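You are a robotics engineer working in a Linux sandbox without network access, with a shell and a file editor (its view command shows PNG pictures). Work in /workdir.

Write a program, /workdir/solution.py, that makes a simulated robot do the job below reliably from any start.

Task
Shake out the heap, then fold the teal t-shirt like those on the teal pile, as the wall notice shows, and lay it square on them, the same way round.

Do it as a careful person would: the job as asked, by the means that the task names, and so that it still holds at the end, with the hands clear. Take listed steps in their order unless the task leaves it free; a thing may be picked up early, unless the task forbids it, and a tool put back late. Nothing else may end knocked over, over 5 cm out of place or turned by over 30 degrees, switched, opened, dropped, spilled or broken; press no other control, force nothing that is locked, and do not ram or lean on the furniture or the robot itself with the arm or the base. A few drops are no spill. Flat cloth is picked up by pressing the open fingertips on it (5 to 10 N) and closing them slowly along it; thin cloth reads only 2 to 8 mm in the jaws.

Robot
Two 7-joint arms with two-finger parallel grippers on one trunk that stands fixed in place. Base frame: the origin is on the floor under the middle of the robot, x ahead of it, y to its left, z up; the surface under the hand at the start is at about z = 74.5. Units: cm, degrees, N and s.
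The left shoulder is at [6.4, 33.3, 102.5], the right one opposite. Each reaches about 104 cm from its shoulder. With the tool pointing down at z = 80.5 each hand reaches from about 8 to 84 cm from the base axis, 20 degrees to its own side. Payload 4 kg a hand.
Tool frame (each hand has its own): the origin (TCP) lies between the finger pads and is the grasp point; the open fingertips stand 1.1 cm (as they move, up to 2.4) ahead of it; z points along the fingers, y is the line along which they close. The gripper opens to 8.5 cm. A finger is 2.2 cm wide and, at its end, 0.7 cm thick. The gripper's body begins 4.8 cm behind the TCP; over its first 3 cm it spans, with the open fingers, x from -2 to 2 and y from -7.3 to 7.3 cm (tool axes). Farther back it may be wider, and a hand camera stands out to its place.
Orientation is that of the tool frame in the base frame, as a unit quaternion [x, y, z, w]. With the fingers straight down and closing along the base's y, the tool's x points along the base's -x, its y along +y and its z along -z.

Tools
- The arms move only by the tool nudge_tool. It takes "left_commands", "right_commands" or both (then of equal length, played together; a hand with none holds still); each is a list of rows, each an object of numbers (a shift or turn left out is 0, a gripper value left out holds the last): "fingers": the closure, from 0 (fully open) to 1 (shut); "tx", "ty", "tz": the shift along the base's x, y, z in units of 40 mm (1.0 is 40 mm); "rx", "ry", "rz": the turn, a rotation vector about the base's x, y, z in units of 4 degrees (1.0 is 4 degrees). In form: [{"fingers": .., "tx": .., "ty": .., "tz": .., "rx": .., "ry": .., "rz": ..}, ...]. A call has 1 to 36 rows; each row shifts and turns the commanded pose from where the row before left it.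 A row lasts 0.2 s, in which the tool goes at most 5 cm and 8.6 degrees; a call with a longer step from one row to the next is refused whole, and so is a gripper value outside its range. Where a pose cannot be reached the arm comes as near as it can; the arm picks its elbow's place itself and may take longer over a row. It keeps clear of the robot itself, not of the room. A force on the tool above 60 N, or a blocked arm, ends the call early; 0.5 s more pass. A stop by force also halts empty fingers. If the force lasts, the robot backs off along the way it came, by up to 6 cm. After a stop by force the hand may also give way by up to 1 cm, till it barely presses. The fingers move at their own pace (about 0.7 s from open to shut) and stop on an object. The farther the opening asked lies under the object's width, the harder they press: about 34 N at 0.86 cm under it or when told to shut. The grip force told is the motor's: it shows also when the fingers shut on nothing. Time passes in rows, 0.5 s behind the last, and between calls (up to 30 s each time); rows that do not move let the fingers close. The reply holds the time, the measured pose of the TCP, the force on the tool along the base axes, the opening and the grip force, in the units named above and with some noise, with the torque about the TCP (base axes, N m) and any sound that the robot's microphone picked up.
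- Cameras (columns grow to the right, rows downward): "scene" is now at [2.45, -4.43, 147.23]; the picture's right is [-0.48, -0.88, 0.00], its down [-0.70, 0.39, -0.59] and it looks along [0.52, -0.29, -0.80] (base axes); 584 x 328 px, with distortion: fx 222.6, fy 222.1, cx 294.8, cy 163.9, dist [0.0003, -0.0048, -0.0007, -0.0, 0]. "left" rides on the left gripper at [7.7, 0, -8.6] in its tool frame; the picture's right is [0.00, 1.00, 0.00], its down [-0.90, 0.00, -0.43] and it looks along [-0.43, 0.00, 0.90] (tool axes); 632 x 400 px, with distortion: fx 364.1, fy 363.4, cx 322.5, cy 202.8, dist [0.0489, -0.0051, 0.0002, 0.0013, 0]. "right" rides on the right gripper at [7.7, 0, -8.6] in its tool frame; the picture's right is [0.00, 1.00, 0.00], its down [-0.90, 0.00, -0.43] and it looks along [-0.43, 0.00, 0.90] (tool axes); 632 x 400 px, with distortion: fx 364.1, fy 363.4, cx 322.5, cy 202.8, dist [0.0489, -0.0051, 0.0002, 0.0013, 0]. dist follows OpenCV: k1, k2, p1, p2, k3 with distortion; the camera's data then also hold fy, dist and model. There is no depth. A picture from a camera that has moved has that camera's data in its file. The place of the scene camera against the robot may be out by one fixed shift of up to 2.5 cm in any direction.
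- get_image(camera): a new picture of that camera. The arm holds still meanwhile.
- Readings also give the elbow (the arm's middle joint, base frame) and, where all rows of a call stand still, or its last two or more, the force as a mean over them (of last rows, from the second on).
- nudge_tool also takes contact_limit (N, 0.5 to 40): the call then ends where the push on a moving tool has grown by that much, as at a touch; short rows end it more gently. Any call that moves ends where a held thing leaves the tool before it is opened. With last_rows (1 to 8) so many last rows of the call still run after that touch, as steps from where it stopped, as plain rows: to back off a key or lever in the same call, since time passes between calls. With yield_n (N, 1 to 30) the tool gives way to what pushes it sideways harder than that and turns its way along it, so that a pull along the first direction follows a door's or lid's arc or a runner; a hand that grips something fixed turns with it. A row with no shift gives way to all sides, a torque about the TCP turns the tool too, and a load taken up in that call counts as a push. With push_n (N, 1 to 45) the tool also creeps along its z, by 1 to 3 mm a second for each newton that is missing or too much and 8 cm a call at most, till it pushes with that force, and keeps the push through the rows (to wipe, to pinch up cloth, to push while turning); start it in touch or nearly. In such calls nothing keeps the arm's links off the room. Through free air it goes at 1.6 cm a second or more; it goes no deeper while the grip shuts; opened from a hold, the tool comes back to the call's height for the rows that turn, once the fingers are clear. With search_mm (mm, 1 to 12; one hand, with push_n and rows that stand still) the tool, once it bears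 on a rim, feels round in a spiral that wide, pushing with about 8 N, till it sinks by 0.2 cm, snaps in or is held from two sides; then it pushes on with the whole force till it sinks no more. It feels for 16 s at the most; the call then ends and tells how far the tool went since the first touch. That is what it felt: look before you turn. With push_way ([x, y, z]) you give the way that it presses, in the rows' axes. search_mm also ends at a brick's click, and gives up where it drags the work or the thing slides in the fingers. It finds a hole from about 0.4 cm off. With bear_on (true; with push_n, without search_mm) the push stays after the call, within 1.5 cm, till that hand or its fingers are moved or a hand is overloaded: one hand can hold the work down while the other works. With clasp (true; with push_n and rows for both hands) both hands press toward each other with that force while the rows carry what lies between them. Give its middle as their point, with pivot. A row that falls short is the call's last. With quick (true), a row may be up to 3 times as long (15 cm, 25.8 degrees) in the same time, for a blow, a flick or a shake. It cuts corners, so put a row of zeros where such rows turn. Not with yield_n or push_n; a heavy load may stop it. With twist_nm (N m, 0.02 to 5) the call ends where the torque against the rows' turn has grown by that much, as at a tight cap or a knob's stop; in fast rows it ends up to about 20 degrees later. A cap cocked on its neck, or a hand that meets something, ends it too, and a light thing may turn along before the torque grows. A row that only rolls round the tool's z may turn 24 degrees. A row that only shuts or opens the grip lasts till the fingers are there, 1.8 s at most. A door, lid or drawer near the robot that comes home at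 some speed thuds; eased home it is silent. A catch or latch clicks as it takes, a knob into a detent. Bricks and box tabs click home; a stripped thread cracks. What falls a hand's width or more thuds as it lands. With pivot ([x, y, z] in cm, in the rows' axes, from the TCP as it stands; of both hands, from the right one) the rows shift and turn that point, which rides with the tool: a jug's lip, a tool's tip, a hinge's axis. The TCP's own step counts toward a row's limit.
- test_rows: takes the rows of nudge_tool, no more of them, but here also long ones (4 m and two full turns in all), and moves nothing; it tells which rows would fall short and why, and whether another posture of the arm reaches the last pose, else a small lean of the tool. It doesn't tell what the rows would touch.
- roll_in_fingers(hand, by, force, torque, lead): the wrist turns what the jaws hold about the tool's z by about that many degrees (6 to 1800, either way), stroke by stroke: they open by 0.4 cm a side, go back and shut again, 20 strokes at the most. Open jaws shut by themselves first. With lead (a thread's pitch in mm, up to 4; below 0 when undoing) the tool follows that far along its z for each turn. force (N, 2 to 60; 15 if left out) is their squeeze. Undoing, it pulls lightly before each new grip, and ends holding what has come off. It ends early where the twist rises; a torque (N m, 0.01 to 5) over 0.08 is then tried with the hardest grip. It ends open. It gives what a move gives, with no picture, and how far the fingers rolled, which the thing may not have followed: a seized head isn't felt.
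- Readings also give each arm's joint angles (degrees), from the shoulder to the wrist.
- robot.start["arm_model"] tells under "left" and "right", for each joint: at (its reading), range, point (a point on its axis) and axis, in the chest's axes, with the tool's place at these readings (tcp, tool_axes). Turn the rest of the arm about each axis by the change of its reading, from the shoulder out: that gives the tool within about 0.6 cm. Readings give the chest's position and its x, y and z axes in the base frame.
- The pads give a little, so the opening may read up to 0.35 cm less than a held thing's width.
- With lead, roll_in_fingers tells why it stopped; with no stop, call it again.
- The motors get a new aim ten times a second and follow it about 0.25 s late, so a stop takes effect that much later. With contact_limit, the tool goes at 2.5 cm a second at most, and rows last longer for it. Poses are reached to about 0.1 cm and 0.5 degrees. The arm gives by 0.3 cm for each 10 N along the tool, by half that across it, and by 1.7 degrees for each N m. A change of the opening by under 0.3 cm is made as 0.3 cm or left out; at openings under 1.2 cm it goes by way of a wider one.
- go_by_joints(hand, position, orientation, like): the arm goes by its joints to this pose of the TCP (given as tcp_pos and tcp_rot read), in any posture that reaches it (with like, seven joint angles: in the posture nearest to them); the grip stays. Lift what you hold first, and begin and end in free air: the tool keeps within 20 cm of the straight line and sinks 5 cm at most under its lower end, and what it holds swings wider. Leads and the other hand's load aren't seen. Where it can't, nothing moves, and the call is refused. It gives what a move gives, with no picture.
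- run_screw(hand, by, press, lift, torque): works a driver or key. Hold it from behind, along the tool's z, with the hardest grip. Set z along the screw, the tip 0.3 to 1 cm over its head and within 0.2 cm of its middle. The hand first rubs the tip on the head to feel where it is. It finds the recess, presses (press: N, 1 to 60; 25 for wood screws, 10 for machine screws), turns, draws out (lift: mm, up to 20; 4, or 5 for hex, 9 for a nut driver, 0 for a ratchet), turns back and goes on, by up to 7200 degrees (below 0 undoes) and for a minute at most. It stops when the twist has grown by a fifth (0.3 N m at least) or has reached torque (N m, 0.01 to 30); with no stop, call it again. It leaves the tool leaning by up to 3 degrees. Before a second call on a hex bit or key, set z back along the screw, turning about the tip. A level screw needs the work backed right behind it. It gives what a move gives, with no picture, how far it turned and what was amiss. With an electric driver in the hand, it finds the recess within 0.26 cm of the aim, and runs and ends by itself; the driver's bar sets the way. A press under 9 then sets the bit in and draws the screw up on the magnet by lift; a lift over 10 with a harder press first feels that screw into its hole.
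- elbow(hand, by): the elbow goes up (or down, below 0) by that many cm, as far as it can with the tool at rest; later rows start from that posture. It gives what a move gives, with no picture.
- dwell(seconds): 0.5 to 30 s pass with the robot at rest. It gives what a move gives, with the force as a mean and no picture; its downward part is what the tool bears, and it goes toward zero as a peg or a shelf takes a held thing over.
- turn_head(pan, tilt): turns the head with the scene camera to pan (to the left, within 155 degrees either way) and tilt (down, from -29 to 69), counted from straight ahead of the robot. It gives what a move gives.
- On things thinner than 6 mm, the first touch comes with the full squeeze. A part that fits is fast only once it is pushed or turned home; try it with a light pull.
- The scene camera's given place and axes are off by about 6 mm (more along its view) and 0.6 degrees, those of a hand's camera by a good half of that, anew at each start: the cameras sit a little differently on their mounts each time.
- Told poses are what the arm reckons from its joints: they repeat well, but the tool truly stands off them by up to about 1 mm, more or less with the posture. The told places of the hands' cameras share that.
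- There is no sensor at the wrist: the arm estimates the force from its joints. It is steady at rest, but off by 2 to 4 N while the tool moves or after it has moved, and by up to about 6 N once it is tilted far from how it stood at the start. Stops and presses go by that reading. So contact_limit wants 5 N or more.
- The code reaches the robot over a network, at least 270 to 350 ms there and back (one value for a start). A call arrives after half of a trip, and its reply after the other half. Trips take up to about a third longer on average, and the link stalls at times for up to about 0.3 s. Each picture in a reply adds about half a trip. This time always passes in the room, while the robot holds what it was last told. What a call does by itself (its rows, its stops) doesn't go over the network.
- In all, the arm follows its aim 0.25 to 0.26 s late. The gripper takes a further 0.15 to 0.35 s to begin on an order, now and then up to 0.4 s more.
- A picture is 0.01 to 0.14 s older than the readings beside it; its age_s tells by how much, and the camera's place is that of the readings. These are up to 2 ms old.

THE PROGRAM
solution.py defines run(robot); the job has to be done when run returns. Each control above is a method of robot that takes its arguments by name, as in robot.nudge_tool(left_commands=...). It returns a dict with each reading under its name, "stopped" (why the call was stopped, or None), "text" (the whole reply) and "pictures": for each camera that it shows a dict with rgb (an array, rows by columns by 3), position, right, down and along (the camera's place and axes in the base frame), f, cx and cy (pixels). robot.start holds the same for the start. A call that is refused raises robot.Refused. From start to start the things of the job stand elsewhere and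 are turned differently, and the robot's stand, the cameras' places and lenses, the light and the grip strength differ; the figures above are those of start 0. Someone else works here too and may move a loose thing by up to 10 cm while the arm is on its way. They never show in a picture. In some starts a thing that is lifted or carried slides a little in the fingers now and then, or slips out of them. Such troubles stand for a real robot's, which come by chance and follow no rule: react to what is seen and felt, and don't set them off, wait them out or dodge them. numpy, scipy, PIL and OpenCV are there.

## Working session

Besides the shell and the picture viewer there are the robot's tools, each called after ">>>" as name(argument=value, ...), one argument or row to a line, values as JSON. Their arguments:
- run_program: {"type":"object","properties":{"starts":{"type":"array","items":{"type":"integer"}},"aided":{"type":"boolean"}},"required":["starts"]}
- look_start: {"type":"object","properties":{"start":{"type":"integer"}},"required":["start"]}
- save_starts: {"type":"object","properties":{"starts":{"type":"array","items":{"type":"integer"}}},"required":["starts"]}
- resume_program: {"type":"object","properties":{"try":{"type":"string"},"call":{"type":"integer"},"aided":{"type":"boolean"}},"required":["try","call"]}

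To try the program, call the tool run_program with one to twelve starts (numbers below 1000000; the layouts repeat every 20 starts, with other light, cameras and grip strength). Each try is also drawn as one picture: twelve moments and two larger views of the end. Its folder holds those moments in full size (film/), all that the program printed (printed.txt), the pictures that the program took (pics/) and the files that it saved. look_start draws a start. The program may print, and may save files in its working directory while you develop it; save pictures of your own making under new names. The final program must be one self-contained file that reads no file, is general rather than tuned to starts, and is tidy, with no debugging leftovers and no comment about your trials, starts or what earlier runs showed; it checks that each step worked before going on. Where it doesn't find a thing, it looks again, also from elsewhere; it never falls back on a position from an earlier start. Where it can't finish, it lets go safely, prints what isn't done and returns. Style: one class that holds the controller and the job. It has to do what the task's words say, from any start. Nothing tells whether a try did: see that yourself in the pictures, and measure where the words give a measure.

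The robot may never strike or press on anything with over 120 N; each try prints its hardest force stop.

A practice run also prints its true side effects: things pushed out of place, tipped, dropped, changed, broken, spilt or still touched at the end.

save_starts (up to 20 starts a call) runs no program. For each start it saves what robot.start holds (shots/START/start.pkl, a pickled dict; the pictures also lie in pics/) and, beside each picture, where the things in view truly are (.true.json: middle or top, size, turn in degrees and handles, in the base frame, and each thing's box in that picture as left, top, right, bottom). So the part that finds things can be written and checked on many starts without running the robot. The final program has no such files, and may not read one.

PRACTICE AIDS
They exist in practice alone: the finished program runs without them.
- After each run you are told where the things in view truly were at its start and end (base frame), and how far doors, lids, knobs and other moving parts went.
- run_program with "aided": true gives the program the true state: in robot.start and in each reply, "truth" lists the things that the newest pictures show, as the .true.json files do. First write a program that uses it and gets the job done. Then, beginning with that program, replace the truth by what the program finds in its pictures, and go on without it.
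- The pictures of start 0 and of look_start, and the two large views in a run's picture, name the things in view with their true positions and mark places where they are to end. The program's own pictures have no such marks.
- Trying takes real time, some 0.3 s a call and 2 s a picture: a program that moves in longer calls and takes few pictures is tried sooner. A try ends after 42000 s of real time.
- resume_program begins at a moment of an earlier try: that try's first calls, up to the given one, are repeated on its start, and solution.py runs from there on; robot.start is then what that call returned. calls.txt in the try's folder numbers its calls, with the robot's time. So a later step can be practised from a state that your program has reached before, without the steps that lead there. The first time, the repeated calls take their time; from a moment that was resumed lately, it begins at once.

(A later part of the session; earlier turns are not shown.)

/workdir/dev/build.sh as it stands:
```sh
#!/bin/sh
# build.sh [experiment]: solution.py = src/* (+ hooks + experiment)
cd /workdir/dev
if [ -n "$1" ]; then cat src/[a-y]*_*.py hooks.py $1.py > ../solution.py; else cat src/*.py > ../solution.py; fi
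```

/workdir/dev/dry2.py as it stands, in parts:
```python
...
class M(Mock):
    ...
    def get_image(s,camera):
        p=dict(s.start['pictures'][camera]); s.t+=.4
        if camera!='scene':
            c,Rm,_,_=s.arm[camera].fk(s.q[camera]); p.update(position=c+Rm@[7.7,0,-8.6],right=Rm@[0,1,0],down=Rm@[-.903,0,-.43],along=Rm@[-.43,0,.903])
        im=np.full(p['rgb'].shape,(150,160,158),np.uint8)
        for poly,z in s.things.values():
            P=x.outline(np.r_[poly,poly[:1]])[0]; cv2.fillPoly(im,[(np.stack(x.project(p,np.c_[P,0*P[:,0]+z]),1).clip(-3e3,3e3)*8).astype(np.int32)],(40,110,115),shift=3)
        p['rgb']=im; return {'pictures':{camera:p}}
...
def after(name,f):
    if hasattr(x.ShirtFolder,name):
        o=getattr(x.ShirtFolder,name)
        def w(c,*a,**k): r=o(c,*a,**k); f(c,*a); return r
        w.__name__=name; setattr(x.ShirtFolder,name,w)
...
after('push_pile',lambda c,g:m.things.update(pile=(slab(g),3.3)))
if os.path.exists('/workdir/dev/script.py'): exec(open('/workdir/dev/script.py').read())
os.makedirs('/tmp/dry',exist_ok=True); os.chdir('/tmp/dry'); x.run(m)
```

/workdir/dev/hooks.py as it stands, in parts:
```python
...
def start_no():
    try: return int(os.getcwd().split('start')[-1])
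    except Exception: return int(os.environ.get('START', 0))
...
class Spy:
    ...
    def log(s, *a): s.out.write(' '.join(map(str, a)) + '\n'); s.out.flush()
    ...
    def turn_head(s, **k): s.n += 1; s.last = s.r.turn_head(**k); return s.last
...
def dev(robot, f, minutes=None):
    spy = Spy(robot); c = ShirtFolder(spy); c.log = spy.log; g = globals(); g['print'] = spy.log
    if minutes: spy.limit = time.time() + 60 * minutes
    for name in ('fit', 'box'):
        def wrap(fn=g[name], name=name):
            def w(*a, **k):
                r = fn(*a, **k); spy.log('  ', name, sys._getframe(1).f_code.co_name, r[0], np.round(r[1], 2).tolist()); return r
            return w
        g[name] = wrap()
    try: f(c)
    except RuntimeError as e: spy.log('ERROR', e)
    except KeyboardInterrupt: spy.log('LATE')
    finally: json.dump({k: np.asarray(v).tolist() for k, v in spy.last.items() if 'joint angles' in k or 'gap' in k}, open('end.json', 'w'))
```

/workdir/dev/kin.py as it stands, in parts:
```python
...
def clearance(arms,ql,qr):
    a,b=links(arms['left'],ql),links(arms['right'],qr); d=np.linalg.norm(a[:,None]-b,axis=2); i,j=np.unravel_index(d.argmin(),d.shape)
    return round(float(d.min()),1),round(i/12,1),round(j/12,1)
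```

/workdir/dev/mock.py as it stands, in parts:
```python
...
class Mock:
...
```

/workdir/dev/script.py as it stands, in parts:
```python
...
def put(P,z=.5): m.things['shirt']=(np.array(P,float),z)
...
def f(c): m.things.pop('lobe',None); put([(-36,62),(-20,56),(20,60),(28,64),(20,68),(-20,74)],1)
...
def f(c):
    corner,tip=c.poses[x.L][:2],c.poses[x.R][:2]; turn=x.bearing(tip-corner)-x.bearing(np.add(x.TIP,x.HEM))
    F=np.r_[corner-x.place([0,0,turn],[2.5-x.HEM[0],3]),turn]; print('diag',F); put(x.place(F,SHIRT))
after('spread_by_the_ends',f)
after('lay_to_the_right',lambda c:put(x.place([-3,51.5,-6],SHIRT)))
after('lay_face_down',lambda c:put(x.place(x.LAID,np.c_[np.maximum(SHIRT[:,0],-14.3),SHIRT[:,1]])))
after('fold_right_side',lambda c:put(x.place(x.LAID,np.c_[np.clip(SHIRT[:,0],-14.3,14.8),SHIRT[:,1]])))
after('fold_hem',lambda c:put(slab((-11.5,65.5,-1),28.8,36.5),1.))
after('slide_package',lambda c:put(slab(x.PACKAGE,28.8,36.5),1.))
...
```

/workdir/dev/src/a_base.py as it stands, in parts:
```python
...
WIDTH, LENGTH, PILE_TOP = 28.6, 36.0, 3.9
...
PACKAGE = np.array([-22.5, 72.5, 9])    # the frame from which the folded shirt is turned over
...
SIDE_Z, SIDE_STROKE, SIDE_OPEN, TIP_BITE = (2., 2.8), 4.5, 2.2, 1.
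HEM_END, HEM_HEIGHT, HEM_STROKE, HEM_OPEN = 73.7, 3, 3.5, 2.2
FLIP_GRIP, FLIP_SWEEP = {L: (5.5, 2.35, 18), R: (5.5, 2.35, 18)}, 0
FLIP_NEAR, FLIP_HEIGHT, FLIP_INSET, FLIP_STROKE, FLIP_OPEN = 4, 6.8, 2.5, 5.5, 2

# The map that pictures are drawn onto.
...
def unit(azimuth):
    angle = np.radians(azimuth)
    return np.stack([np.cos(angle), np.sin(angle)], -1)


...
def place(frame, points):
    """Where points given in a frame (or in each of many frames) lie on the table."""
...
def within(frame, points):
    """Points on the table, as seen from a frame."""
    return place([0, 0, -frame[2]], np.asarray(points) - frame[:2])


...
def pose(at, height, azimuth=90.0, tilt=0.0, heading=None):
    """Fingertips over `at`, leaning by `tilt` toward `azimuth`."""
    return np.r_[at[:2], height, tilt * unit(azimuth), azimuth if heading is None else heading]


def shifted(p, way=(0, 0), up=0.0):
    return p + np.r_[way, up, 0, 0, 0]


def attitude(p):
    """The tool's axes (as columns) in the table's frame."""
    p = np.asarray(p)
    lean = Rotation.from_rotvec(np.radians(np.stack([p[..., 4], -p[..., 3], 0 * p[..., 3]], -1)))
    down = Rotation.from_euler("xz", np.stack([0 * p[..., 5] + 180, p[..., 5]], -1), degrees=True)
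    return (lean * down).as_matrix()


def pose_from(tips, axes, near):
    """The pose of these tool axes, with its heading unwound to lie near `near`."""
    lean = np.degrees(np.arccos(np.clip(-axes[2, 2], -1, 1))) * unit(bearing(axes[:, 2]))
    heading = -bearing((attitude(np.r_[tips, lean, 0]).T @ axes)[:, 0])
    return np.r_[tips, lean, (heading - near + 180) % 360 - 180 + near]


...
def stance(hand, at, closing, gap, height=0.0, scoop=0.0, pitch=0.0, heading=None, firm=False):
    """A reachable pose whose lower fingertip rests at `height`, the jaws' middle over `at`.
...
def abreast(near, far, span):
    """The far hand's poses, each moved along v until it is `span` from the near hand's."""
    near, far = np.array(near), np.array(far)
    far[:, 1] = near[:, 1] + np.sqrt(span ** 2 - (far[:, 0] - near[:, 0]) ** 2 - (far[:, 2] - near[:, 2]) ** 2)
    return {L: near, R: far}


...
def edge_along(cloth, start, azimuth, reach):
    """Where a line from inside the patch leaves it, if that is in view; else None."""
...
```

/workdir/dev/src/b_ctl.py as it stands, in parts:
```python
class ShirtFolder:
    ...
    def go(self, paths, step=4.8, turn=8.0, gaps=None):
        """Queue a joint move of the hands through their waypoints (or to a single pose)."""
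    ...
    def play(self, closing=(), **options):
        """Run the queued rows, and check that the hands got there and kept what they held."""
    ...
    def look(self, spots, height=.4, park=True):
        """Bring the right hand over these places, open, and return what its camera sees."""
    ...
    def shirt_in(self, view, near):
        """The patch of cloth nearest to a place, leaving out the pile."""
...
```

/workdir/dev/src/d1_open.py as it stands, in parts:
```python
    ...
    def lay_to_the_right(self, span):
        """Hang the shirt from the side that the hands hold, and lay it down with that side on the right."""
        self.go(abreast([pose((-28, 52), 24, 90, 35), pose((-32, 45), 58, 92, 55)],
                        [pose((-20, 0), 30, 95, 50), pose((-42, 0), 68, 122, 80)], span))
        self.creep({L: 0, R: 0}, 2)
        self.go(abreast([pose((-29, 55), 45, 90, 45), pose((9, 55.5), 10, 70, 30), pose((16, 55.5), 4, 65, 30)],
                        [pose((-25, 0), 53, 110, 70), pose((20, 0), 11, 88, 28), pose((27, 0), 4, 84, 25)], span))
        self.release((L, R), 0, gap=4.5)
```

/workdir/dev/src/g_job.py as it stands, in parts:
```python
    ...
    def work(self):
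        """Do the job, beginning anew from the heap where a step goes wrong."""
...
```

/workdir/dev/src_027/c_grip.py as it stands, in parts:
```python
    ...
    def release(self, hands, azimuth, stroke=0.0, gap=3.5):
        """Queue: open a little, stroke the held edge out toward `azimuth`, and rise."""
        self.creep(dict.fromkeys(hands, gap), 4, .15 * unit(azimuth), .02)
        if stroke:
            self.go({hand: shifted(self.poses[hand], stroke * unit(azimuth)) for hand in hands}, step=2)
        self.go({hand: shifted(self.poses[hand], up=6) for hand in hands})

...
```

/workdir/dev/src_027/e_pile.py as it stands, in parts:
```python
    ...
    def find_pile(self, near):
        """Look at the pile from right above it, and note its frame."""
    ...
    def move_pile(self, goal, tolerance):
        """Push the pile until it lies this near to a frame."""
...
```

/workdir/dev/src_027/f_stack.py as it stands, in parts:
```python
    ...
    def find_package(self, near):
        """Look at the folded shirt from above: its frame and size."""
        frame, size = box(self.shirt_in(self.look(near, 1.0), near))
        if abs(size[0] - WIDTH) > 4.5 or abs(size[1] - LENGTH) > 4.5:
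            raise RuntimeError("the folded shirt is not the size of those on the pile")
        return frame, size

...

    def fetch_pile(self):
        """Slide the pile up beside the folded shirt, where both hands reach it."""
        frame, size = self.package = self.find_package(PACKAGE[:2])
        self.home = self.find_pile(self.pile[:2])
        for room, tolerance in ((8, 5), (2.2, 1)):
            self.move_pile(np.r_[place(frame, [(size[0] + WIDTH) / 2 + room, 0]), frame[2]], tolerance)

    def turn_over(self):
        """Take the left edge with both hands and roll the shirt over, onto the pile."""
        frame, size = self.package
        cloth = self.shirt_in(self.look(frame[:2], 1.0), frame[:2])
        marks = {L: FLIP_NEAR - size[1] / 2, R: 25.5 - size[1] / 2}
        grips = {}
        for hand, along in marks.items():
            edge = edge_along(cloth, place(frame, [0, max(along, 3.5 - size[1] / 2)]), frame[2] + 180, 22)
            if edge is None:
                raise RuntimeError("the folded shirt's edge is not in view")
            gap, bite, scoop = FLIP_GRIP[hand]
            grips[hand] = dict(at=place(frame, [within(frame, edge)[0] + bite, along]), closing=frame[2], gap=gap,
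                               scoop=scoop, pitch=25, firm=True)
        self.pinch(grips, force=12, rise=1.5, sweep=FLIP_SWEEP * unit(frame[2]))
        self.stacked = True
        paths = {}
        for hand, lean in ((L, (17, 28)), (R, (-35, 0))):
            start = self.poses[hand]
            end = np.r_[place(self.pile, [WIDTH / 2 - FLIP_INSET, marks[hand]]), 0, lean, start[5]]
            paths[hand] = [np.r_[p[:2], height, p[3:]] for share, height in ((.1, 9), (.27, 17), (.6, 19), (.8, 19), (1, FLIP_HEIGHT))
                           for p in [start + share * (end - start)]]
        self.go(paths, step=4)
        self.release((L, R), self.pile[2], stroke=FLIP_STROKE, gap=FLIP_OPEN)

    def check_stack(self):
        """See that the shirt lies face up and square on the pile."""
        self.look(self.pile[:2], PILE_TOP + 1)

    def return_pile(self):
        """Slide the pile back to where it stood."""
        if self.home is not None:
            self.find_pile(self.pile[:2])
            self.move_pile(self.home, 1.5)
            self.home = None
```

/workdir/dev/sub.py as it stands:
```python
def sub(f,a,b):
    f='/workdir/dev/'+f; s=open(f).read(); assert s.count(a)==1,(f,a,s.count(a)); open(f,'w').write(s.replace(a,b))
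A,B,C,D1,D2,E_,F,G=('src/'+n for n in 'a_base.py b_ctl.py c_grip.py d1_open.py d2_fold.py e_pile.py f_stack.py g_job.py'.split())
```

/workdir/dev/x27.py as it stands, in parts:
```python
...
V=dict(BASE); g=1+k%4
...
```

```bash
cd /workdir/dev; python3 - <<'E'
from sub import *
sub(A,"""FLIP_GRIP, FLIP_SWEEP = {L: (5.5, 2.35, 18), R: (5.5, 2.35, 18)}, 0
FLIP_NEAR, FLIP_HEIGHT, FLIP_INSET, FLIP_STROKE, FLIP_OPEN = 4, 6.8, 2.5, 5.5, 2
""","""FLIP_CORNER, FLIP_ROLL, FLIP_TURN, FLIP_TOP, FLIP_HEIGHT, FLIP_STROKE, FLIP_OPEN, FLIP_FAR = 45, 90, 80, 10.5, 6.8, 4.5, 2.2, 24
LANDING = np.array([1.5, -2, 6])        # how the turned shirt lies against the mirror image of its grips
""")
s=open(F).read()
a=s.index("    def fetch_pile(self):"); b=s.index("    def check_stack(self):")
s=s[:a]+'''    def fetch_pile(self):
        """Slide the pile up beside the folded shirt, where both hands reach it."""
        frame, size = self.package = self.find_package(PACKAGE[:2])
        self.home = self.find_pile(self.pile[:2])
        for room, tolerance in ((9, 5), (3.6, 1)):
            goal = place(frame, [(size[0] + WIDTH) / 2 + room, LANDING[1]])
            self.move_pile(np.r_[goal, frame[2] + LANDING[2]], tolerance)

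    def turn_over(self):
        """Take the left edge with both hands and roll the shirt over, low, onto the pile.

        The hands turn with the cloth, as far as the arms allow, so that its halves keep together.
        """
        frame, size = self.package
        cloth = self.shirt_in(self.look(frame[:2], 1.0), frame[:2])
        grips = {}
        for hand, inside, inward in ((L, [8, 8 if FLIP_CORNER else 4] - size / 2, FLIP_CORNER), (R, [0, FLIP_FAR - size[1] / 2], 0)):
            inward += frame[2]
            edge = edge_along(cloth, place(frame, inside), inward + 180, 22)
            if edge is None:
                raise RuntimeError("the folded shirt's edge is not in view")
            grips[hand] = dict(at=edge + 2.35 * unit(inward), closing=inward, gap=5.5, firm=True, heading=inward + 90,
                               **(dict(scoop=22, pitch=10) if hand == L and FLIP_CORNER else dict(scoop=18, pitch=25)))
        self.pinch(grips, force=12, rise=1.5)
        self.stacked = True
        turn = self.pile[2] - LANDING[2]
        mirror = np.r_[self.pile[:2] - place([0, 0, turn], LANDING[:2]), turn]
        paths = {L: [], R: []}
        for hand in paths:
            start = self.poses[hand]
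            end = place(mirror, within(frame, grips[hand]["at"]) * [-1, 1])
            for share, height, turned in ((.1, .6 * FLIP_TOP, .15), (.27, .92 * FLIP_TOP, .5), (.6, FLIP_TOP, .85),
                                          (.82, FLIP_TOP, 1), (1, FLIP_HEIGHT, 1)):
                tips = np.r_[start[:2] + share * (end - start[:2]), height]
                if hand == L:
                    lean = start[3:5] + share * ((17, 28) - start[3:5])
                    paths[L].append(np.r_[tips, lean, start[5] - FLIP_ROLL * share ** .8])
                else:
                    over = Rotation.from_rotvec(np.r_[unit(turn + 90), 0] * FLIP_TURN * turned, degrees=True)
                    paths[R].append(pose_from(tips, over.as_matrix() @ attitude(start), start[5]))
        self.go(paths, step=4)
        self.creep({L: FLIP_OPEN, R: FLIP_OPEN}, 4, .15 * unit(turn), .02)
        self.go({hand: shifted(self.poses[hand], FLIP_STROKE * unit(turn - .8 * FLIP_CORNER * (hand == L))) for hand in paths}, step=2)
        self.go({hand: shifted(self.poses[hand], up=7) for hand in paths})

'''+s[b:]
open(F,'w').write(s)
sub(D1,"pose((-42, 0), 68, 122, 80)","pose((-42, 0), 69.5, 122, 80)")
s=open('script.py').read()
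s=s.replace("after('lay_to_the_right',lambda c:put(","after('lay_to_the_right',lambda c,*a:put(")
s=s.replace("after('lay_face_down',lambda c:put(x.place(x.LAID,","after('fold_left_side',lambda c,*a:put(x.place(x.LAID-[0,float(os.environ.get('DV',3)),0],")
s=s.replace("after('fold_right_side',lambda c:put(x.place(x.LAID,np.c_[np.clip(SHIRT[:,0],-14.3,14.8)","after('fold_right_side',lambda c,*a:put(x.place(x.LAID-[0,float(os.environ.get('DV',3)),0],np.c_[np.clip(SHIRT[:,0],-14.3,13.8)")
s=s.replace("28.8,36.5","28.4,37.3")
open('script.py','w').write(s)
E
cat > x28.py <<'E'
k=start_no()%20; V={}
ATTEMPTS=2
if k%4==1: V.update(FLIP_TOP=14)
if k%4==2: V.update(FLIP_ROLL=50,FLIP_HEIGHT=6)
if k%4==3: V.update(FLIP_CORNER=0,FLIP_ROLL=0)
if k%3==1: V.update(TIP_BITE=2.5)
if k%3==2: V.update(SIDE_Z=(1.6,2.4),SIDE_OPEN=1.6)
globals().update(V)
def old_like(c,span):
    c.go(abreast([pose((-33,50),22,90,35),pose((-40,52),59,95,55)],[pose((-16,0),27,90,50),pose((-34,0),69,116,80)],span)); c.creep({L:0,R:0},2)
    c.go(abreast([pose((-33,55),50,92,50),pose((9,55.5),10,70,30),pose((16,55.5),4,65,30)],[pose((-24,0),57,110,70),pose((22,0),11,86,26),pose((29,0),4,82,22)],span)); c.release((L,R),0,gap=4.5)
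def peek(c):
    if k%2: c.lay_to_the_right=lambda span:old_like(c,span)
    pinch,creep=c.pinch,c.creep
    def p(grips,**k):
        c.log('   grips',[(h[0],np.round(g['at'],1).tolist(),stance(h,**g)[3:].round().tolist()) for h,g in grips.items()]); pinch(grips,**k)
        if c.step=='turn_over': c.robot.get_image(camera=L); c.robot.get_image(camera=R)
    def r(gaps,*a,**k):
        if c.step=='turn_over' and gaps.get(L)==FLIP_OPEN: c.play(); c.robot.get_image(camera=L); c.robot.get_image(camera='scene')
        creep(gaps,*a,**k)
    c.pinch,c.creep=p,r
    for s in 'clear_pile return_pile let_go hang_and_shake spread_by_the_ends lay_by_a_side lay_to_the_right find_side fold_left_side fold_right_side fold_hem slide_package fetch_pile turn_over check_stack'.split():
        def w(*a,f=getattr(c,s),s=s):
            c.log('==',s); c.step=s; r=f(*a)
            if s=='find_side': c.log('   side',r.side,'flat',r.flat,'printed',round(r.cloth.printed),'tucked',round(r.tucked,1),'slack',round(r.slack,1))
            if s=='check_stack':
                c.go({R:shifted(c.poses[R],(10,0),-12)}); c.play(); c.robot.get_image(camera=R); c.go({R:shifted(c.poses[R],(-20,0))}); c.play(); c.robot.get_image(camera=R)
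            return r
        w.__name__=s; setattr(c,s,w)
def job(c):
    c.log(V); peek(c); c.robot.turn_head(pan=-38,tilt=42); c.work()
def run(robot): dev(robot,job,minutes=165)
E
sed -i "s/for name in ('fit', 'box'):/for name in ('fit', 'box', 'fold_line'):/" hooks.py
./build.sh x28; time python3 dry2.py 0 2>&1 | cut -c1-215
```

```text
begin 00:44:48
{}
== clear_pile
== return_pile
#2[7.6|0] look<find_pile(26) L[-28.  38.  16.] F[0 0 0] g8.50 q65,33,33,91,-27,48,28 R[60. 71. 51.] F[0 0 0] g8.50 q-88,29,13,29,-17,101,48
#3 pic right
#4[11.4] joints left like[39. 30. -8. 91.  8. 48. 28.] q[42. 31. -3. 90.  0. 44.  6.] None
#5[14.8] joints right like[-99.  29. -18.  29.  18. 101.  48.] q[-100.   30.  -23.   28.    8.  100.   40.] None
   fit find_pile [65.7 75.5 -4.1] 0.99
== hang_and_shake
#6[18.7|1] look<find_heap(15) R[-10.  69.  51.] F[0 0 0] g8.50 q-26,22,-50,47,36,103,-51
#7 pic right
#8[22.5] joints right like[-11.  17. -18.  47.  18. 103. -51.] q[-11.  17. -18.  47.  21.  99. -44.] None
#9[23.6|1] look<find_heap(1) R[-10.2  66.3  51. ] F[0 0 0] g8.50 q-10,15,-19,51,21,99,-47
#10 pic right
   grips [('r', [1.4, 63.6], [0.0, 0.0, 165.0])]
#11[27.7|1] pinch<hang_and_shake(14) R[ 1.4 63.6 -0.6] F[0 0 3] g6.00 q-32,40,-18,115,25,29,26
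#12[28.8|1] bear<pinch(1) R[ 1.4 63.6 -0.9] F[ 0  0 10] g6.00 q-31,41,-18,115,25,28,26
#13[30.9|1] pinch<hang_and_shake(6) R[ 1.6 63.7  1.5] F[0 0 0] g0.40 q-33,38,-20,114,23,32,28
#14[35.6|2] hang_and_shake<attempt(19) R[-36.  68.  80.] F[0 0 0] g0.40 q-4,16,-36,43,45,49,-28
#15[38.9|2] hang_and_shake<attempt(12) R[-36.   68.   80.1] F[0 0 0] g0.40 q-8,17,-45,43,51,51,-30
   ! clear (38.7, 1.9, 2.3, 0) j6 [31. 51.] dq 26
#16[44.8|2] hang_and_shake<attempt(25) L[-31.  52.  30.] F[0 0 0] g8.50 q41,34,-1,64,-2,53,4 R[31. 64. 11.] F[0 0 0] g0.40 q-60,23,4,113,-2,44,11
== spread_by_the_ends
#17 pic left
   grips [('l', [-32.5, 62.5], [27.0, 24.0, 42.0])]
#18[48.3|2] pinch<spread_by_the_ends(11) L[-31.8  63.2   0. ] F[0 0 4] g6.50 q24,81,-27,27,-9,58,73
#19[50.4|2] pinch<spread_by_the_ends(6) L[-31.6  63.4   2.4] F[0 0 0] g0.40 q24,79,-27,27,-10,59,72
diag [-16.5  34.6 -31.9]
== lay_by_a_side
#20[55.7|3] look<lay_by_a_side(22) L[-34.   56.8  15.8] F[0 0 0] g0.40 q44,44,8,76,-13,25,9 R[31.5 66.2 16.9] F[0 0 0] g0.40 q-69,14,-1,114,-8,43,21
#21[60.8|3] look<lay_by_a_side(21) L[-34.  49.   4.] F[0 0 0] g0.40 q44,50,8,78,-12,32,9 R[-2. 72. 51.] F[0 0 0] g8.50 q-26,13,-20,53,16,95,-33
#22 pic right
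   fit lay_by_a_side [-16.   34.7 -31.2] 0.97
   fit lay_by_a_side [35.3 44.2 60.5] 0.37
   grips [('r', [-13.2, 95.3], [3.0, 10.0, 74.0])]
#23[65.1|3] pinch<lay_by_a_side(15) R[-13.   95.9  -0.5] F[0 0 8] g5.50 q-19,75,-12,28,19,71,-50
#24[67.2|3] pinch<lay_by_a_side(6) R[-12.9  96.    1.9] F[0 0 0] g0.40 q-19,74,-12,26,19,74,-49
== lay_to_the_right
== find_side
#25[74.7|4] look<find_side(33) L[ 0.1 55.4 18.2] F[0 0 0] g0.40 q71,49,9,60,-4,39,-5 R[  9.5 104.8  20.8] F[0 0 0] g0.40 q-48,44,-19,69,24,33,-20
#26[82.0|4] look<find_side(32) L[-28.  38.  16.] F[0 0 0] g4.50 q48,31,7,90,-7,45,12 R[-16.1  56.4  51. ] F[0 0 0] g8.50 q-3,15,-36,52,31,105,-65
   ! clear (12.6, 2.2, 0.3, 10) j6 [ 35. 105.] dq 13
#27 pic right
#28[84.5|4] look<find_side(6) R[ 0.1 76.8 51. ] F[0 0 0] g8.50 q-35,20,-30,46,21,97,-30
#29 pic right
#30[87.0|4] look<find_side(6) R[-17.7  98.8  51. ] F[0 0 0] g8.50 q-14,42,-21,27,41,69,-40
#31 pic right
#32[90.8] joints left like[39. 31. -8. 90.  8. 45. 12.] q[39. 31. -7. 90.  3. 44.  3.] None
   fit find_side [-3.1 51.4 -5.9] 1.0
   fit find_side [-2.9 51.7 -5.7] 0.99
   side -1 flat True printed 0 tucked 0.4 slack 0.0
== fold_left_side
   grips [('l', [-26.8, 56.4], [1.0, 10.0, 84.0]), ('r', [-33.2, 105.7], [-6.0, 54.0, 96.0])]
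#33[94.5|5] pinch<take_side(14) L[-26.8  57.   -0.4] F[0 0 8] g4.50 q44,72,-4,33,3,64,5 R[-33.3 106.3   0.4] F[0 0 9] g4.50 q-1,86,2,27,62,34,-83
#34[96.6|5] pinch<take_side(6) L[-26.6  57.1   1.5] F[0 0 0] g0.40 q44,71,-4,32,3,67,5 R[-33.1 106.5   2.3] F[0 0 0] g0.40 q-1,84,2,28,62,34,-82
#35[101.7|5] fold_left_side<fold_sides(21) L[16.1 56.  59.7] F[0 0 0] g0.40 q78,39,0,31,14,42,-14 R[ 31.5 101.2  74.3] F[0 0 0] g0.40 q-70,28,-38,27,23,57,-1
#36[106.6|6] fold_left_side<fold_sides(20) L[-30.   56.    3.5] F[0 0 0] g0.40 q41,59,-4,59,3,42,0 R[-38.8 104.5  11.6] F[0 0 0] g0.40 q-6,76,-17,26,52,35,-46
   ! clear (10.7, 2.8, 0.7, 3) j6 [35. 64.] dq 7
== find_side
#37[114.5|6] look<find_side(35) L[-28.  38.  16.] F[0 0 0] g2.20 q40,31,-5,90,2,44,4 R[ 3.5 55.  51. ] F[0 0 0] g8.50 q-54,-14,-33,76,0,94,-25
#38 pic right
#39[117.0|6] look<find_side(6) R[-10.5  77.   51. ] F[0 0 0] g8.50 q-20,33,-47,27,45,108,-42
#40 pic right
#41[119.5|7] look<find_side(6) R[ 9.5 97.  51. ] F[0 0 0] g8.50 q-48,38,-51,27,43,87,-19
#42 pic right
#43[123.3] joints right like[-41.  34. -18.  27.  18.  87. -19.] q[-42.  34. -20.  28.  17.  84. -13.] None
   fit find_side [-10.4  49.9  -0.1] 1.0
   fit find_side [-10.9  50.4  -0.6] 0.93
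   side 1 flat True printed 0 tucked 0.3 slack 0.0
== fold_right_side
   fold_line fold_right_side [-24.9  49.9   0. ] 0.27
   grips [('l', [13.5, 52.4], [0.0, 25.0, 90.0]), ('r', [25.4, 100.4], [0.0, 10.0, 90.0])]
#44[127.0|7] pinch<take_side(14) L[13.5 53.2 -0.1] F[0 0 8] g4.50 q82,75,9,32,8,53,-40 R[ 25.4 100.9  -0.4] F[0 0 8] g4.50 q-56,68,-17,45,17,59,-2
   ! clear (8.2, 1.9, 0.2, 11) j6 [42. 79.] dq 11
#45[129.1|7] pinch<take_side(6) L[13.7 53.4  1.8] F[0 0 0] g0.40 q82,74,9,31,8,54,-40 R[ 25.5 101.1   1.5] F[0 0 0] g0.40 q-56,67,-17,43,16,61,-1
   ! clear (8.1, 1.9, 0.2, 5) j6 [53. 61.] dq 2
== fold_hem
#46[136.8|8] look<fold_hem(34) L[-28.  38.  16.] F[0 0 0] g2.20 q38,31,-9,90,5,45,2 R[-10.5  97.   51. ] F[0 0 0] g8.50 q-18,38,-8,27,22,76,-30
   ! clear (8.8, 1.9, 0.2, 0) j6 [26. 77.] dq 5
#47 pic right
#48[139.1|9] look<fold_hem(5) R[-10.5  77.   51. ] F[0 0 0] g8.50 q-11,29,-10,28,19,104,-35
#49 pic right
#50[141.4|9] look<fold_hem(5) R[-10.5  57.   51. ] F[0 0 0] g8.50 q1,6,-15,61,20,99,-56
#51 pic right
   box fold_hem [-10.7  82.8   0. ] [28.0, 65.5]
   fold_line <genexpr> [-24.9  50.   -0. ] -0.0
   fold_line <genexpr> [ 3.4 50.  -0. ] 0.0
   grips [('l', [-22.9, 50.4], [0.0, 6.0, 180.0]), ('r', [1.4, 50.4], [2.0, 6.0, 180.0])]
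#52[145.9|9] pinch<fold_hem(16) L[-22.9  50.5  -0.2] F[0 0 8] g4.00 q55,64,15,52,-16,60,-86 R[ 1.5 50.5 -0.2] F[0 0 6] g4.00 q-4,31,-2,137,29,11,19
#53[148.0|9] pinch<fold_hem(6) L[-22.7  50.6   2.2] F[0 0 0] g0.40 q55,63,15,50,-15,62,-87 R[ 1.7 50.6  2.2] F[0 0 0] g0.40 q-8,27,-7,136,27,17,21
== slide_package
#54[153.7|10] look<find_package(24) L[-23.2  74.1   3.1] F[0 0 0] g2.20 q50,79,15,26,-19,36,-86 R[ 1.7 74.2  3.1] F[0 0 0] g2.20 q-32,56,-8,69,1,75,71
#55[159.4|10] look<find_package(24) L[-28.  38.  16.] F[0 0 0] g2.20 q36,31,-13,90,8,45,-1 R[-10.5  60.   51. ] F[0 0 0] g8.50 q11,8,2,59,16,98,-50
#56 pic right
#57[163.2] joints right like[ -3.   8. -18.  59.  18.  98. -50.] q[ -3.   9. -17.  59.  20.  99. -53.] None
   box find_package [-11.5  65.5  -1. ] [28.46, 37.56]
#58[166.7|10] slide_package<attempt(13) L[-20.9  52.1   0.9] F[0 0 0] g2.00 q48,58,-6,67,11,38,-12 R[-19.1  71.6   0.9] F[0 0 0] g2.00 q0,47,-5,93,34,33,-77
#59[167.8|10] bear<slide_package(1) L[-20.9  52.1   0.5] F[0 0 0] g2.00 q48,58,-6,67,11,37,-12 R[-19.1  71.6   0.5] F[0 0 0] g2.00 q0,48,-5,93,34,32,-77
#60[168.9|10] bear<slide_package(1) L[-20.9  52.1   0.1] F[0 0 5] g2.00 q48,58,-6,67,11,37,-12 R[-19.1  71.6   0.1] F[0 0 5] g2.00 q1,48,-5,93,34,32,-78
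== fetch_pile
#61[173.4|11] look<find_package(18) L[-28.  38.  16.] F[0 0 0] g2.00 q36,31,-12,90,8,45,0 R[-22.5  66.5  51. ] F[0 0 0] g8.50 q8,30,-15,28,29,107,-52
#62 pic right
   box find_package [-22.5  72.5   9. ] [28.46, 37.55]
#63[178.5|11] look<find_pile(19) R[65.7 69.5 51. ] F[0 0 0] g8.50 q-91,30,27,30,-30,97,56
#64 pic right
#65[182.3] joints right like[-105.   30.  -18.   30.   18.   97.   56.] q[-106.   32.  -24.   28.    6.   95.   45.] None
   fit find_pile [65.7 75.5 -3.8] 0.99
#66[187.2|11] push_pile<move_pile(20) R[81.2 74.7 -0.5] F[0 0 0] g8.50 q-93,75,1,29,11,65,-49
#67[192.1|11] push_pile<move_pile(20) R[33.  81.6 -0.8] F[0 0 0] g8.50 q-63,52,-7,82,7,47,-66
#68[195.6|11] look<find_pile(13) R[14.9 70.4 51. ] F[0 0 0] g8.50 q-67,3,-30,65,3,90,-7
#69 pic right
   fit find_pile [15.  75.7 15. ] 0.99
#70[201.3|12] push_pile<move_pile(22) R[28.7 77.1 -0.8] F[0 0 0] g8.50 q-60,47,-7,94,8,40,-70
#71[204.8|12] look<find_pile(13) R[ 9.5 69.5 51. ] F[0 0 0] g8.50 q-57,3,-30,65,7,91,-17
#72 pic right
   fit find_pile [ 9.7 74.8 15. ] 0.99
== turn_over
#73[207.5|12] look<turn_over(7) R[-22.5  66.5  51. ] F[0 0 0] g8.50 q3,32,-36,27,45,110,-56
#74 pic right
   grips [('l', [-32.0, 54.0], [5.0, 24.0, 146.0]), ('r', [-35.1, 75.8], [13.0, 28.0, 103.0])]
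#75[211.6|13] pinch<turn_over(14) L[-32.4  54.4   0.6] F[ 0  0 12] g5.50 q37,58,-1,69,-12,30,-39 R[-35.2  76.7   0.7] F[ 0  0 12] g5.50 q10,76,-26,35,58,77,-65
#76[213.7|13] pinch<turn_over(6) L[-32.2  54.6   2.7] F[0 0 0] g0.40 q38,56,-1,69,-12,32,-40 R[-35.1  76.8   2.7] F[0 0 0] g0.40 q9,74,-26,35,57,79,-64
#77 pic left
#78 pic right
#79[218.6|13] turn_over<attempt(16) L[22.6 61.9  6.8] F[0 0 0] g0.40 q75,76,-7,31,12,26,-3 R[18.8 83.6  6.8] F[0 0 0] g0.40 q-110,103,-94,83,45,58,-7
   ! clear (16.0, 1.8, 0.0, 15) j6 [ 6. 67.] dq 20
#80 pic left
#81 pic scene
== check_stack
#82[225.3|13] look<check_stack(25) L[-28.  38.  16.] F[0 0 0] g2.20 q38,31,-8,90,5,45,2 R[ 9.7 68.8 51. ] F[0 0 0] g8.50 q-93,18,-97,65,32,97,-36
   ! clear (11.2, 1.8, 0.0, 6) j6 [23. 97.] dq 13
#83 pic right
#84[229.1] joints right like[-45.   1. -18.  65.  18.  97. -36.] q[-47.   2. -18.  66.   5.  91. -16.] None
#85[230.8|14] attempt(4) R[19.7 68.8 39. ] F[0 0 0] g8.50 q-57,-3,-8,93,-4,68,5
#86 pic right
#87[233.1|14] attempt(5) R[-0.3 68.8 39. ] F[0 0 0] g8.50 q-39,5,-28,86,14,71,-37
#88 pic right
== return_pile
#89[235.2|14] look<find_pile(4) R[ 9.7 68.8 51. ] F[0 0 0] g8.50 q-49,2,-21,66,5,91,-16
#90 pic right
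   fit find_pile [ 9.7 74.8 15. ] 0.99
#91[240.3|14] push_pile<move_pile(19) R[ 1.9 75.7 -0.3] F[0 0 0] g8.50 q-19,52,-9,87,33,54,-132
#92[245.0|14] push_pile<move_pile(19) R[48.2 79.7 -0.3] F[0 0 0] g8.50 q-66,53,-5,82,34,45,-100
#93[248.9|14] look<find_pile(15) R[65.7 69.5 51. ] F[0 0 0] g8.50 q-110,33,-40,28,18,95,42
#94 pic right
#95[252.7] joints right like[-105.   30.  -18.   28.   18.   95.   42.] q[-107.   32.  -26.   29.    7.   95.   45.] None
   fit find_pile [65.7 74.7 -3.7] 0.99
real	0m15.734s
user	0m15.328s
sys	0m0.609s
```

```bash
cd /workdir/dev; grep -n -A16 "def clearance" kin.py; sed -n 1,60p mock.py; grep -h -B1 "meet the other arm" ../runs/027*/log.txt | grep -v "^--" | cut -c1-250 | head -12
```

```text
41:def clearance(arms,ql,qr):
42-    a,b=links(arms['left'],ql),links(arms['right'],qr); d=np.linalg.norm(a[:,None]-b,axis=2); i,j=np.unravel_index(d.argmin(),d.shape)
43-    return round(float(d.min()),1),round(i/12,1),round(j/12,1)
import sys,os,importlib.util,pickle
sys.path.insert(0,'/workdir/dev')
from kin import *
class Mock:
    class Refused(Exception): pass
    def __init__(s,n):
        s.start=pickle.load(open(f'/workdir/shots/{n%20}/start.pkl','rb')); s.arm={h:Arm(s.start,h) for h in('left','right')}
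        s.q={h:s.arm[h].q0.copy() for h in s.arm}; s.t=0; s.gap={h:8.5 for h in s.arm}; s.note=''
    def rep(s):
        r={'t':s.t,'stopped':None,'text':s.note,'pictures':{}}; s.note=''; s.t+=.4
        for h,a in s.arm.items():
            p,R,P,_=a.fk(s.q[h]); r.update({h+'_tcp_pos':p,h+'_tcp_rot':Rot.from_matrix(R).as_quat(),h+'_ft_force':np.zeros(3),h+'_finger_gap':s.gap[h],h+'_joint angles':s.q[h],h+'_elbow':P[3]})
        return r
    def nudge_tool(s,left_commands=None,right_commands=None,quick=False,**kw):
        C={h:r for h,r in (('left',left_commands),('right',right_commands)) if r}; n=len(next(iter(C.values()))); assert n<=36; cur={h:s.arm[h].fk(s.q[h])[:2] for h in C}; s.clear=(99,); s.j6=[999,-999]; s.dq=0
        for i in range(n):
            for h in C:
                r=C[h][i]; p,R=cur[h]
                d=4*np.array([r.get(k,0) for k in('tx','ty','tz')]); w=4*np.array([r.get(k,0) for k in('rx','ry','rz')]); k=3 if quick else 1
                if np.linalg.norm(d)>5*k or np.linalg.norm(w)>8.6*k: raise s.Refused(f'long row {h} {i} {d} {w}')
                p=p+d; R=Rot.from_rotvec(np.radians(w)).as_matrix()@R; cur[h]=p,R; q0=s.q[h]
                s.q[h],e,er,_=s.arm[h].ik(p,R,s.q[h],n=12,up=.02); s.dq=max(s.dq,np.abs(s.q[h]-q0).max()); s.j6=[min(s.j6[0],s.q[h][5]),max(s.j6[1],s.q[h][5])]
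                if e>.5 or er>2: s.note+=f'{h} out of reach row {i} {e:.1f} {er:.1f}\n'
                if 'fingers' in r: s.gap[h]=max(.4,8.5*(1-r['fingers']))
            s.clear=min(s.clear,(*map(float,clearance(s.arm,s.q['left'],s.q['right'])),i))
            if s.note: break
        s.t+=.2*n+.5; return s.rep()
    def go_by_joints(s,hand,position,orientation,like=None):
        s.q[hand],e,er,_=s.arm[hand].ik(np.array(position),Rot.from_quat(orientation).as_matrix(),like,up=0); assert e<.3; s.t+=3; return s.rep()
    def turn_head(s,pan,tilt): s.t+=1.5; return s.rep()
    def dwell(s,seconds): s.t+=seconds; return s.rep()
    def get_image(s,camera): s.t+=.5; return {'pictures':{camera:s.start['pictures']['scene']}}
if __name__=='__main__':
    os.environ['START']=sys.argv[1]
    sp=importlib.util.spec_from_file_location('sol','/workdir/solution.py'); m=importlib.util.module_from_spec(sp); sp.loader.exec_module(m); m.run(Mock(int(sys.argv[1])))
    if os.path.exists('/workdir/dev/batch.t0'): os.remove('/workdir/dev/batch.t0')
#33[105.4|3922] lay_face_down<attempt(19) L[15.6 56.3 48.1] F[0 0 2] g0.32 q80,44,6,31,5,50,-12 R[ 17.5 105.9  53. ] F[0 1 2] g0.47 q-53,31,-25,46,26,51,-16
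   ! left hand out of reach, approached as far as the arm can: row 4 (row 4: the arm would meet the other arm; short by 2.1 cm and 2.0 degrees)
#74[232.1|8001] look<check_stack(26) L[30.3 62.9  8.7] F[ 1 -2  2] g2.05 q76,83,-30,29,78,16,-93 R[27.5 84.2  9.9] F[0 1 2] g2.05 q-92,69,-60,59,20,78,15
   ! left hand out of reach, approached as far as the arm can: row 8 (row 8: the arm would meet the other arm; short by 1.0 cm and 0.0 degrees)
#75[233.9|8006] look<check_stack(18) L[30.3 62.9  9.1] F[-2 -1  0] g2.05 q76,82,-30,29,78,16,-93 R[27.5 84.2 12.8] F[0 0 0] g2.05 q-92,67,-62,58,20,81,14
   ! left hand out of reach, approached as far as the arm can: row 1 (row 1: the arm would meet the other arm; short by 3.9 cm and 0.0 degrees)
#76[236.5|8023] let_go<attempt(21) L[30.3 62.9  9.3] F[-1 -1  1] g4.57 q76,82,-30,29,78,16,-92 R[27.5 84.2 13. ] F[0 0 0] g4.54 q-92,67,-62,58,20,82,14
   ! left hand out of reach, approached as far as the arm can: row 6 (row 6: the arm would meet the other arm; short by 2.6 cm and 1.0 degrees)
#77[238.5|8029] let_go<attempt(21) L[30.3 62.9  9.3] F[-1 -1  1] g4.57 q76,82,-30,29,78,16,-92 R[27.5 84.2 13.4] F[-1  1  1] g4.54 q-92,67,-62,58,20,82,14
   ! left hand out of reach, approached as far as the arm can: row 6 (row 6: the arm would meet the other arm; short by 2.5 cm and 1.0 degrees)
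#74[222.4|7518] look<check_stack(26) L[28.  61.3  8. ] F[ 0 -4 -1] g2.04 q80,77,-4,31,18,19,-57 R[25.4 84.5  8.1] F[-2  1  1] g2.04 q-90,69,-58,62,19,74,14
   ! left hand out of reach, approached as far as the arm can: row 6 (row 6: the arm would meet the other arm; short by 1.3 cm and 3.0 degrees)
```

```bash
cd /workdir/dev; cat > k1.py <<'E'
from mock import *
m=Mock(0)
for ql,qr in (((80,44,6,31,5,50,-12),(-53,31,-25,46,26,51,-16)),((76,83,-30,29,78,16,-93),(-92,69,-60,59,20,78,15)),((80,77,-4,31,18,19,-57),(-90,69,-58,62,19,74,14))):
    print(clearance(m.arm,np.array(ql,float),np.array(qr,float)))
import re,glob
out=[]
for f in glob.glob('/workdir/runs/027*/log.txt'):
    for l in open(f):
        q=re.findall(r' q(-?\d+(?:,-?\d+){6})',l)
        if len(q)==2: out.append((clearance(m.arm,*[np.array(a.split(','),float) for a in q]),f[18:-8],l[:60]))
for o in sorted(out)[:22]: print(o)
E
python3 k1.py; sed -n 1,40p kin.py; grep -h -A3 "== turn_over" ../runs/027*/log.txt | head -0; grep -h "turn_over<\|<turn_over" ../runs/027_start[459]/log.txt | cut -c1-220
```

```text
(10.3, np.float64(2.8), np.float64(0.7))
(10.7, np.float64(1.8), np.float64(0.0))
(11.2, np.float64(1.8), np.float64(0.0))
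((10.2, np.float64(1.9), np.float64(0.3)), 'start4', '#62[199.1|7104] pinch<fold_right_side(14) L[10.3 55.2  0.4] ')
((10.3, np.float64(2.8), np.float64(0.7)), 'start11', '#33[105.4|3922] lay_face_down<attempt(19) L[15.6 56.3 48.1] ')
((10.6, np.float64(1.8), np.float64(0.0)), 'start11', '#75[233.9|8006] look<check_stack(18) L[30.3 62.9  9.1] F[-2 ')
((10.6, np.float64(1.8), np.float64(0.0)), 'start11', '#76[236.5|8023] let_go<attempt(21) L[30.3 62.9  9.3] F[-1 -1')
((10.6, np.float64(1.8), np.float64(0.0)), 'start11', '#77[238.5|8029] let_go<attempt(21) L[30.3 62.9  9.3] F[-1 -1')
((10.7, np.float64(1.8), np.float64(0.0)), 'start11', '#74[232.1|8001] look<check_stack(26) L[30.3 62.9  8.7] F[ 1 ')
((11.2, np.float64(1.8), np.float64(0.0)), 'start14', '#74[222.4|7518] look<check_stack(26) L[28.  61.3  8. ] F[ 0 ')
((11.2, np.float64(1.8), np.float64(0.0)), 'start14', '#75[223.7|7577] look<check_stack(20) L[28.  61.3  8. ] F[ 0 ')
((11.5, np.float64(1.8), np.float64(0.0)), 'start14', '#76[226.9|7677] let_go<attempt(20) L[28.  61.3  8.3] F[ 0 -2')
((11.9, np.float64(1.9), np.float64(0.1)), 'start14', '#77[231.0|7844] let_go<attempt(20) L[28.  61.3  8.5] F[ 1 -3')
((12.2, np.float64(1.9), np.float64(0.2)), 'start14', '#36[121.5|4347] pinch<fold_right_side(14) L[10.4 53.6  0.4] ')
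((12.3, np.float64(1.9), np.float64(0.2)), 'start11', '#39[126.1|4499] pinch<fold_right_side(14) L[10.6 52.8  0.3] ')
((12.5, np.float64(1.9), np.float64(0.2)), 'start5', '#36[122.0|4246] pinch<fold_right_side(14) L[ 9.8 53.5  0.3] ')
((13.0, np.float64(1.8), np.float64(0.0)), 'start14', '#71[219.1|7270] turn_over<attempt(17) L[25.4 60.9  8.2] F[ 0')
((13.4, np.float64(1.9), np.float64(0.3)), 'start7', '#38[122.2|4544] pinch<fold_right_side(14) L[ 9.2 52.1  0.2] ')
((13.9, np.float64(1.8), np.float64(0.0)), 'start11', '#71[224.8|7499] turn_over<attempt(17) L[24.3 62.2  7.1] F[-1')
((14.2, np.float64(2.8), np.float64(0.8)), 'start11', '#32[103.8|3821] lay_face_down<attempt(20) L[16.4 56.1 57.9] ')
((15.4, np.float64(2.8), np.float64(0.8)), 'start13', '#94[302.6|10346] lay_face_down<attempt(20) L[16.4 56.1 58.4]')
((16.1, np.float64(2.2), np.float64(1.8)), 'start5', '#62[207.4|6037] pinch<turn_over(14) L[-33.7  58.    1.1] F[ ')
((16.4, np.float64(1.8), np.float64(0.0)), 'start9', '#74[224.5|7520] turn_over<attempt(17) L[22.6 63.1  7.3] F[1 ')
((16.4, np.float64(2.8), np.float64(0.8)), 'start12', '#34[107.8|3770] lay_face_down<attempt(20) L[16.4 56.1 58.2] ')
((16.5, np.float64(1.9), np.float64(0.2)), 'start9', '#37[119.5|4248] pinch<fold_right_side(14) L[ 8.6 51.7  0.4] ')
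import numpy as np, pickle
from scipy.spatial.transform import Rotation as Rot
V=np.array([.70711,-.70711,0]);U=np.array([-.70711,-.70711,0]);Z=np.array([0,0,1.])
def T(u,v,z): return U*u+V*v+Z*z
def toT(p): p=np.asarray(p,float); return np.stack([p@U,p@V,p[...,2]],-1)
def frame(z,x):
    z=np.array(z,float); z/=np.linalg.norm(z); x=np.array(x,float); x=x-z*(x@z); x/=np.linalg.norm(x)
    return np.array([x,np.cross(z,x),z]).T
def tool(az,tilt,roll=0):
    """fingers lean by tilt toward table azimuth az (0 = +u, 90 = +v); camera on top"""
    a,t=np.radians([az,tilt]); h=U*np.cos(a)+V*np.sin(a)
    R=frame(h*np.sin(t)-Z*np.cos(t),h*np.cos(t)+Z*np.sin(t))
    return R@Rot.from_rotvec([0,0,np.radians(roll)]).as_matrix()
def rod(a,t):
    K=np.array([[0,-a[2],a[1]],[a[2],0,-a[0]],[-a[1],a[0],0]]); return np.eye(3)+np.sin(t)*K+(1-np.cos(t))*K@K
class Arm:
    def __init__(s,start,h):
        m=start['arm_model'][h]; c=np.array(start['chest position'])
        s.q0=np.array(m['at']); s.lim=np.array(m['range']); s.P=np.array(m['point'])+c; s.A=np.array(m['axis']); s.A/=np.linalg.norm(s.A,axis=1)[:,None]
        s.tcp=np.array(m['tcp'])+c; s.R=np.array(m['tool_axes']).T; s.sh=s.P[1]
    def fk(s,q):
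        R=np.eye(3); t=np.zeros(3); P=[];A=[]
        for p,a,d in zip(s.P,s.A,np.radians(q-s.q0)):
            P.append(R@p+t); A.append(R@a); r=rod(a,d); t=t+R@(p-r@p); R=R@r
        return R@s.tcp+t,R@s.R,np.array(P),np.array(A)
    def ik(s,p,R,q,n=60,up=0.5):
        q=np.array(q,float)
        for i in range(n):
            p1,R1,P,A=s.fk(q)
            e=np.r_[p-p1,30*Rot.from_matrix(R@R1.T).as_rotvec()]
            J=np.r_[np.cross(A,p1-P).T,30*A.T]
            Ji=J.T@np.linalg.inv(J@J.T+4*np.eye(6))
            g=np.zeros(7); g[:3]=np.cross(A[:3],P[3]-P[:3])[:,2]*0.01*up*(i<n-10)
            d=Ji@e+g-Ji@(J@g); d*=min(1,.3/np.abs(d).max())
            q=np.clip(q+np.degrees(d),s.lim[:,0],s.lim[:,1])
        p1,R1,P,A=s.fk(q)
        return q,np.linalg.norm(p-p1),np.degrees(np.linalg.norm(Rot.from_matrix(R@R1.T).as_rotvec())),P
def links(arm,q):
    p,R,P,_=arm.fk(q); s=np.linspace(0,1,12)[:,None]
    return np.vstack([P[1]+(P[3]-P[1])*s,P[3]+(P[5]-P[3])*s,P[5]+(p-R[:,2]*5-P[5])*s])
#86[275.5|8461] look<turn_over(7) R[-20.9  65.9  51. ] F[-1  1  0] g8.53
#88[279.8|8511] pinch<turn_over(14) L[-33.   58.7   0.6] F[ 0 -3  7] g5.08 q30,64,-19,60,14,33,-8 R[-34.5  78.1   0.6] F[ 0 -1  6] g5.08 q3,69,-26,50,56,64,-75
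#91[284.7|8820] pinch<turn_over(6) L[-32.7  58.6   1.1] F[0 0 3] g0.43 R[-34.   78.2   1.1] F[1 0 6] g0.56
#92[285.8|8907] turn_over<attempt(1) L[-31.9  58.5   4.3] F[ 1  0 -2] g0.41 R[-33.2  78.    4.3] F[-1  0 -2] g0.52
#95[291.6|9304] turn_over<attempt(16) L[22.3 63.5 10.8] F[-1  0 -1] g0.36 q74,74,-11,30,16,26,-46 R[19.6 82.9 10.7] F[0 0 1] g0.52 q-91,67,-65,72,23,69,3
#60[203.1|5981] look<turn_over(7) R[-21.7  65.4  51.1] F[0 2 0] g8.49
#62[207.4|6037] pinch<turn_over(14) L[-33.7  58.    1.1] F[ 1 -1  9] g5.52 q25,64,-17,62,-7,32,8 R[-35.8  77.3   1.1] F[-3  2  5] g5.55 q11,77,-24,31,55,78,-63
#66[212.8|6440] pinch<turn_over(6) L[-33.3  57.8   2.3] F[1 2 0] g0.65 R[-35.4  77.2   1. ] F[-2 -1  3] g0.93
#67[214.6|6600] turn_over<attempt(1) L[-32.4  58.    5.8] F[0 1 1] g0.59 R[-34.7  77.3   4.4] F[-1  0 -2] g0.78
#70[220.8|7140] turn_over<attempt(17) L[22.3 65.3 10.6] F[1 2 0] g0.59 q75,75,0,31,-3,19,-40 R[19.5 84.7 10.6] F[ 2  3 -1] g0.71 q-89,68,-64,67,23,71,8
#65[207.5|6457] look<turn_over(7) R[-21.9  66.1  51.1] F[-1  0  0] g8.53
#67[211.9|6510] pinch<turn_over(14) L[-31.6  56.9   1.1] F[0 1 5] g5.59 q25,63,-21,66,0,29,3 R[-35.2  78.1   1. ] F[0 0 5] g5.56 q10,77,-22,30,53,78,-62
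#69[215.2|6749] pinch<turn_over(6) L[-30.7  56.7   1.5] F[1 2 0] g1.92 q25,63,-22,65,-1,30,4 R[-34.5  78.2   1.5] F[-2  1  2] g0.52 q10,77,-21,28,52,80,-60
#70[217.1|6914] pinch<turn_over(1) L[-31.3  57.    2.4] F[2 3 0] g0.73 R[-35.   78.2   2.3] F[-2  1  1] g0.39
#71[219.0|7070] turn_over<attempt(1) L[-30.3  57.    5.3] F[2 2 0] g0.73 R[-34.   78.1   5.4] F[-2  2  1] g0.39
#74[224.5|7520] turn_over<attempt(17) L[22.6 63.1  7.3] F[1 3 4] g0.73 q76,76,-2,30,4,24,-45 R[19.5 84.4  6.9] F[0 0 2] g0.36 q-88,68,-58,69,19,66,12
```

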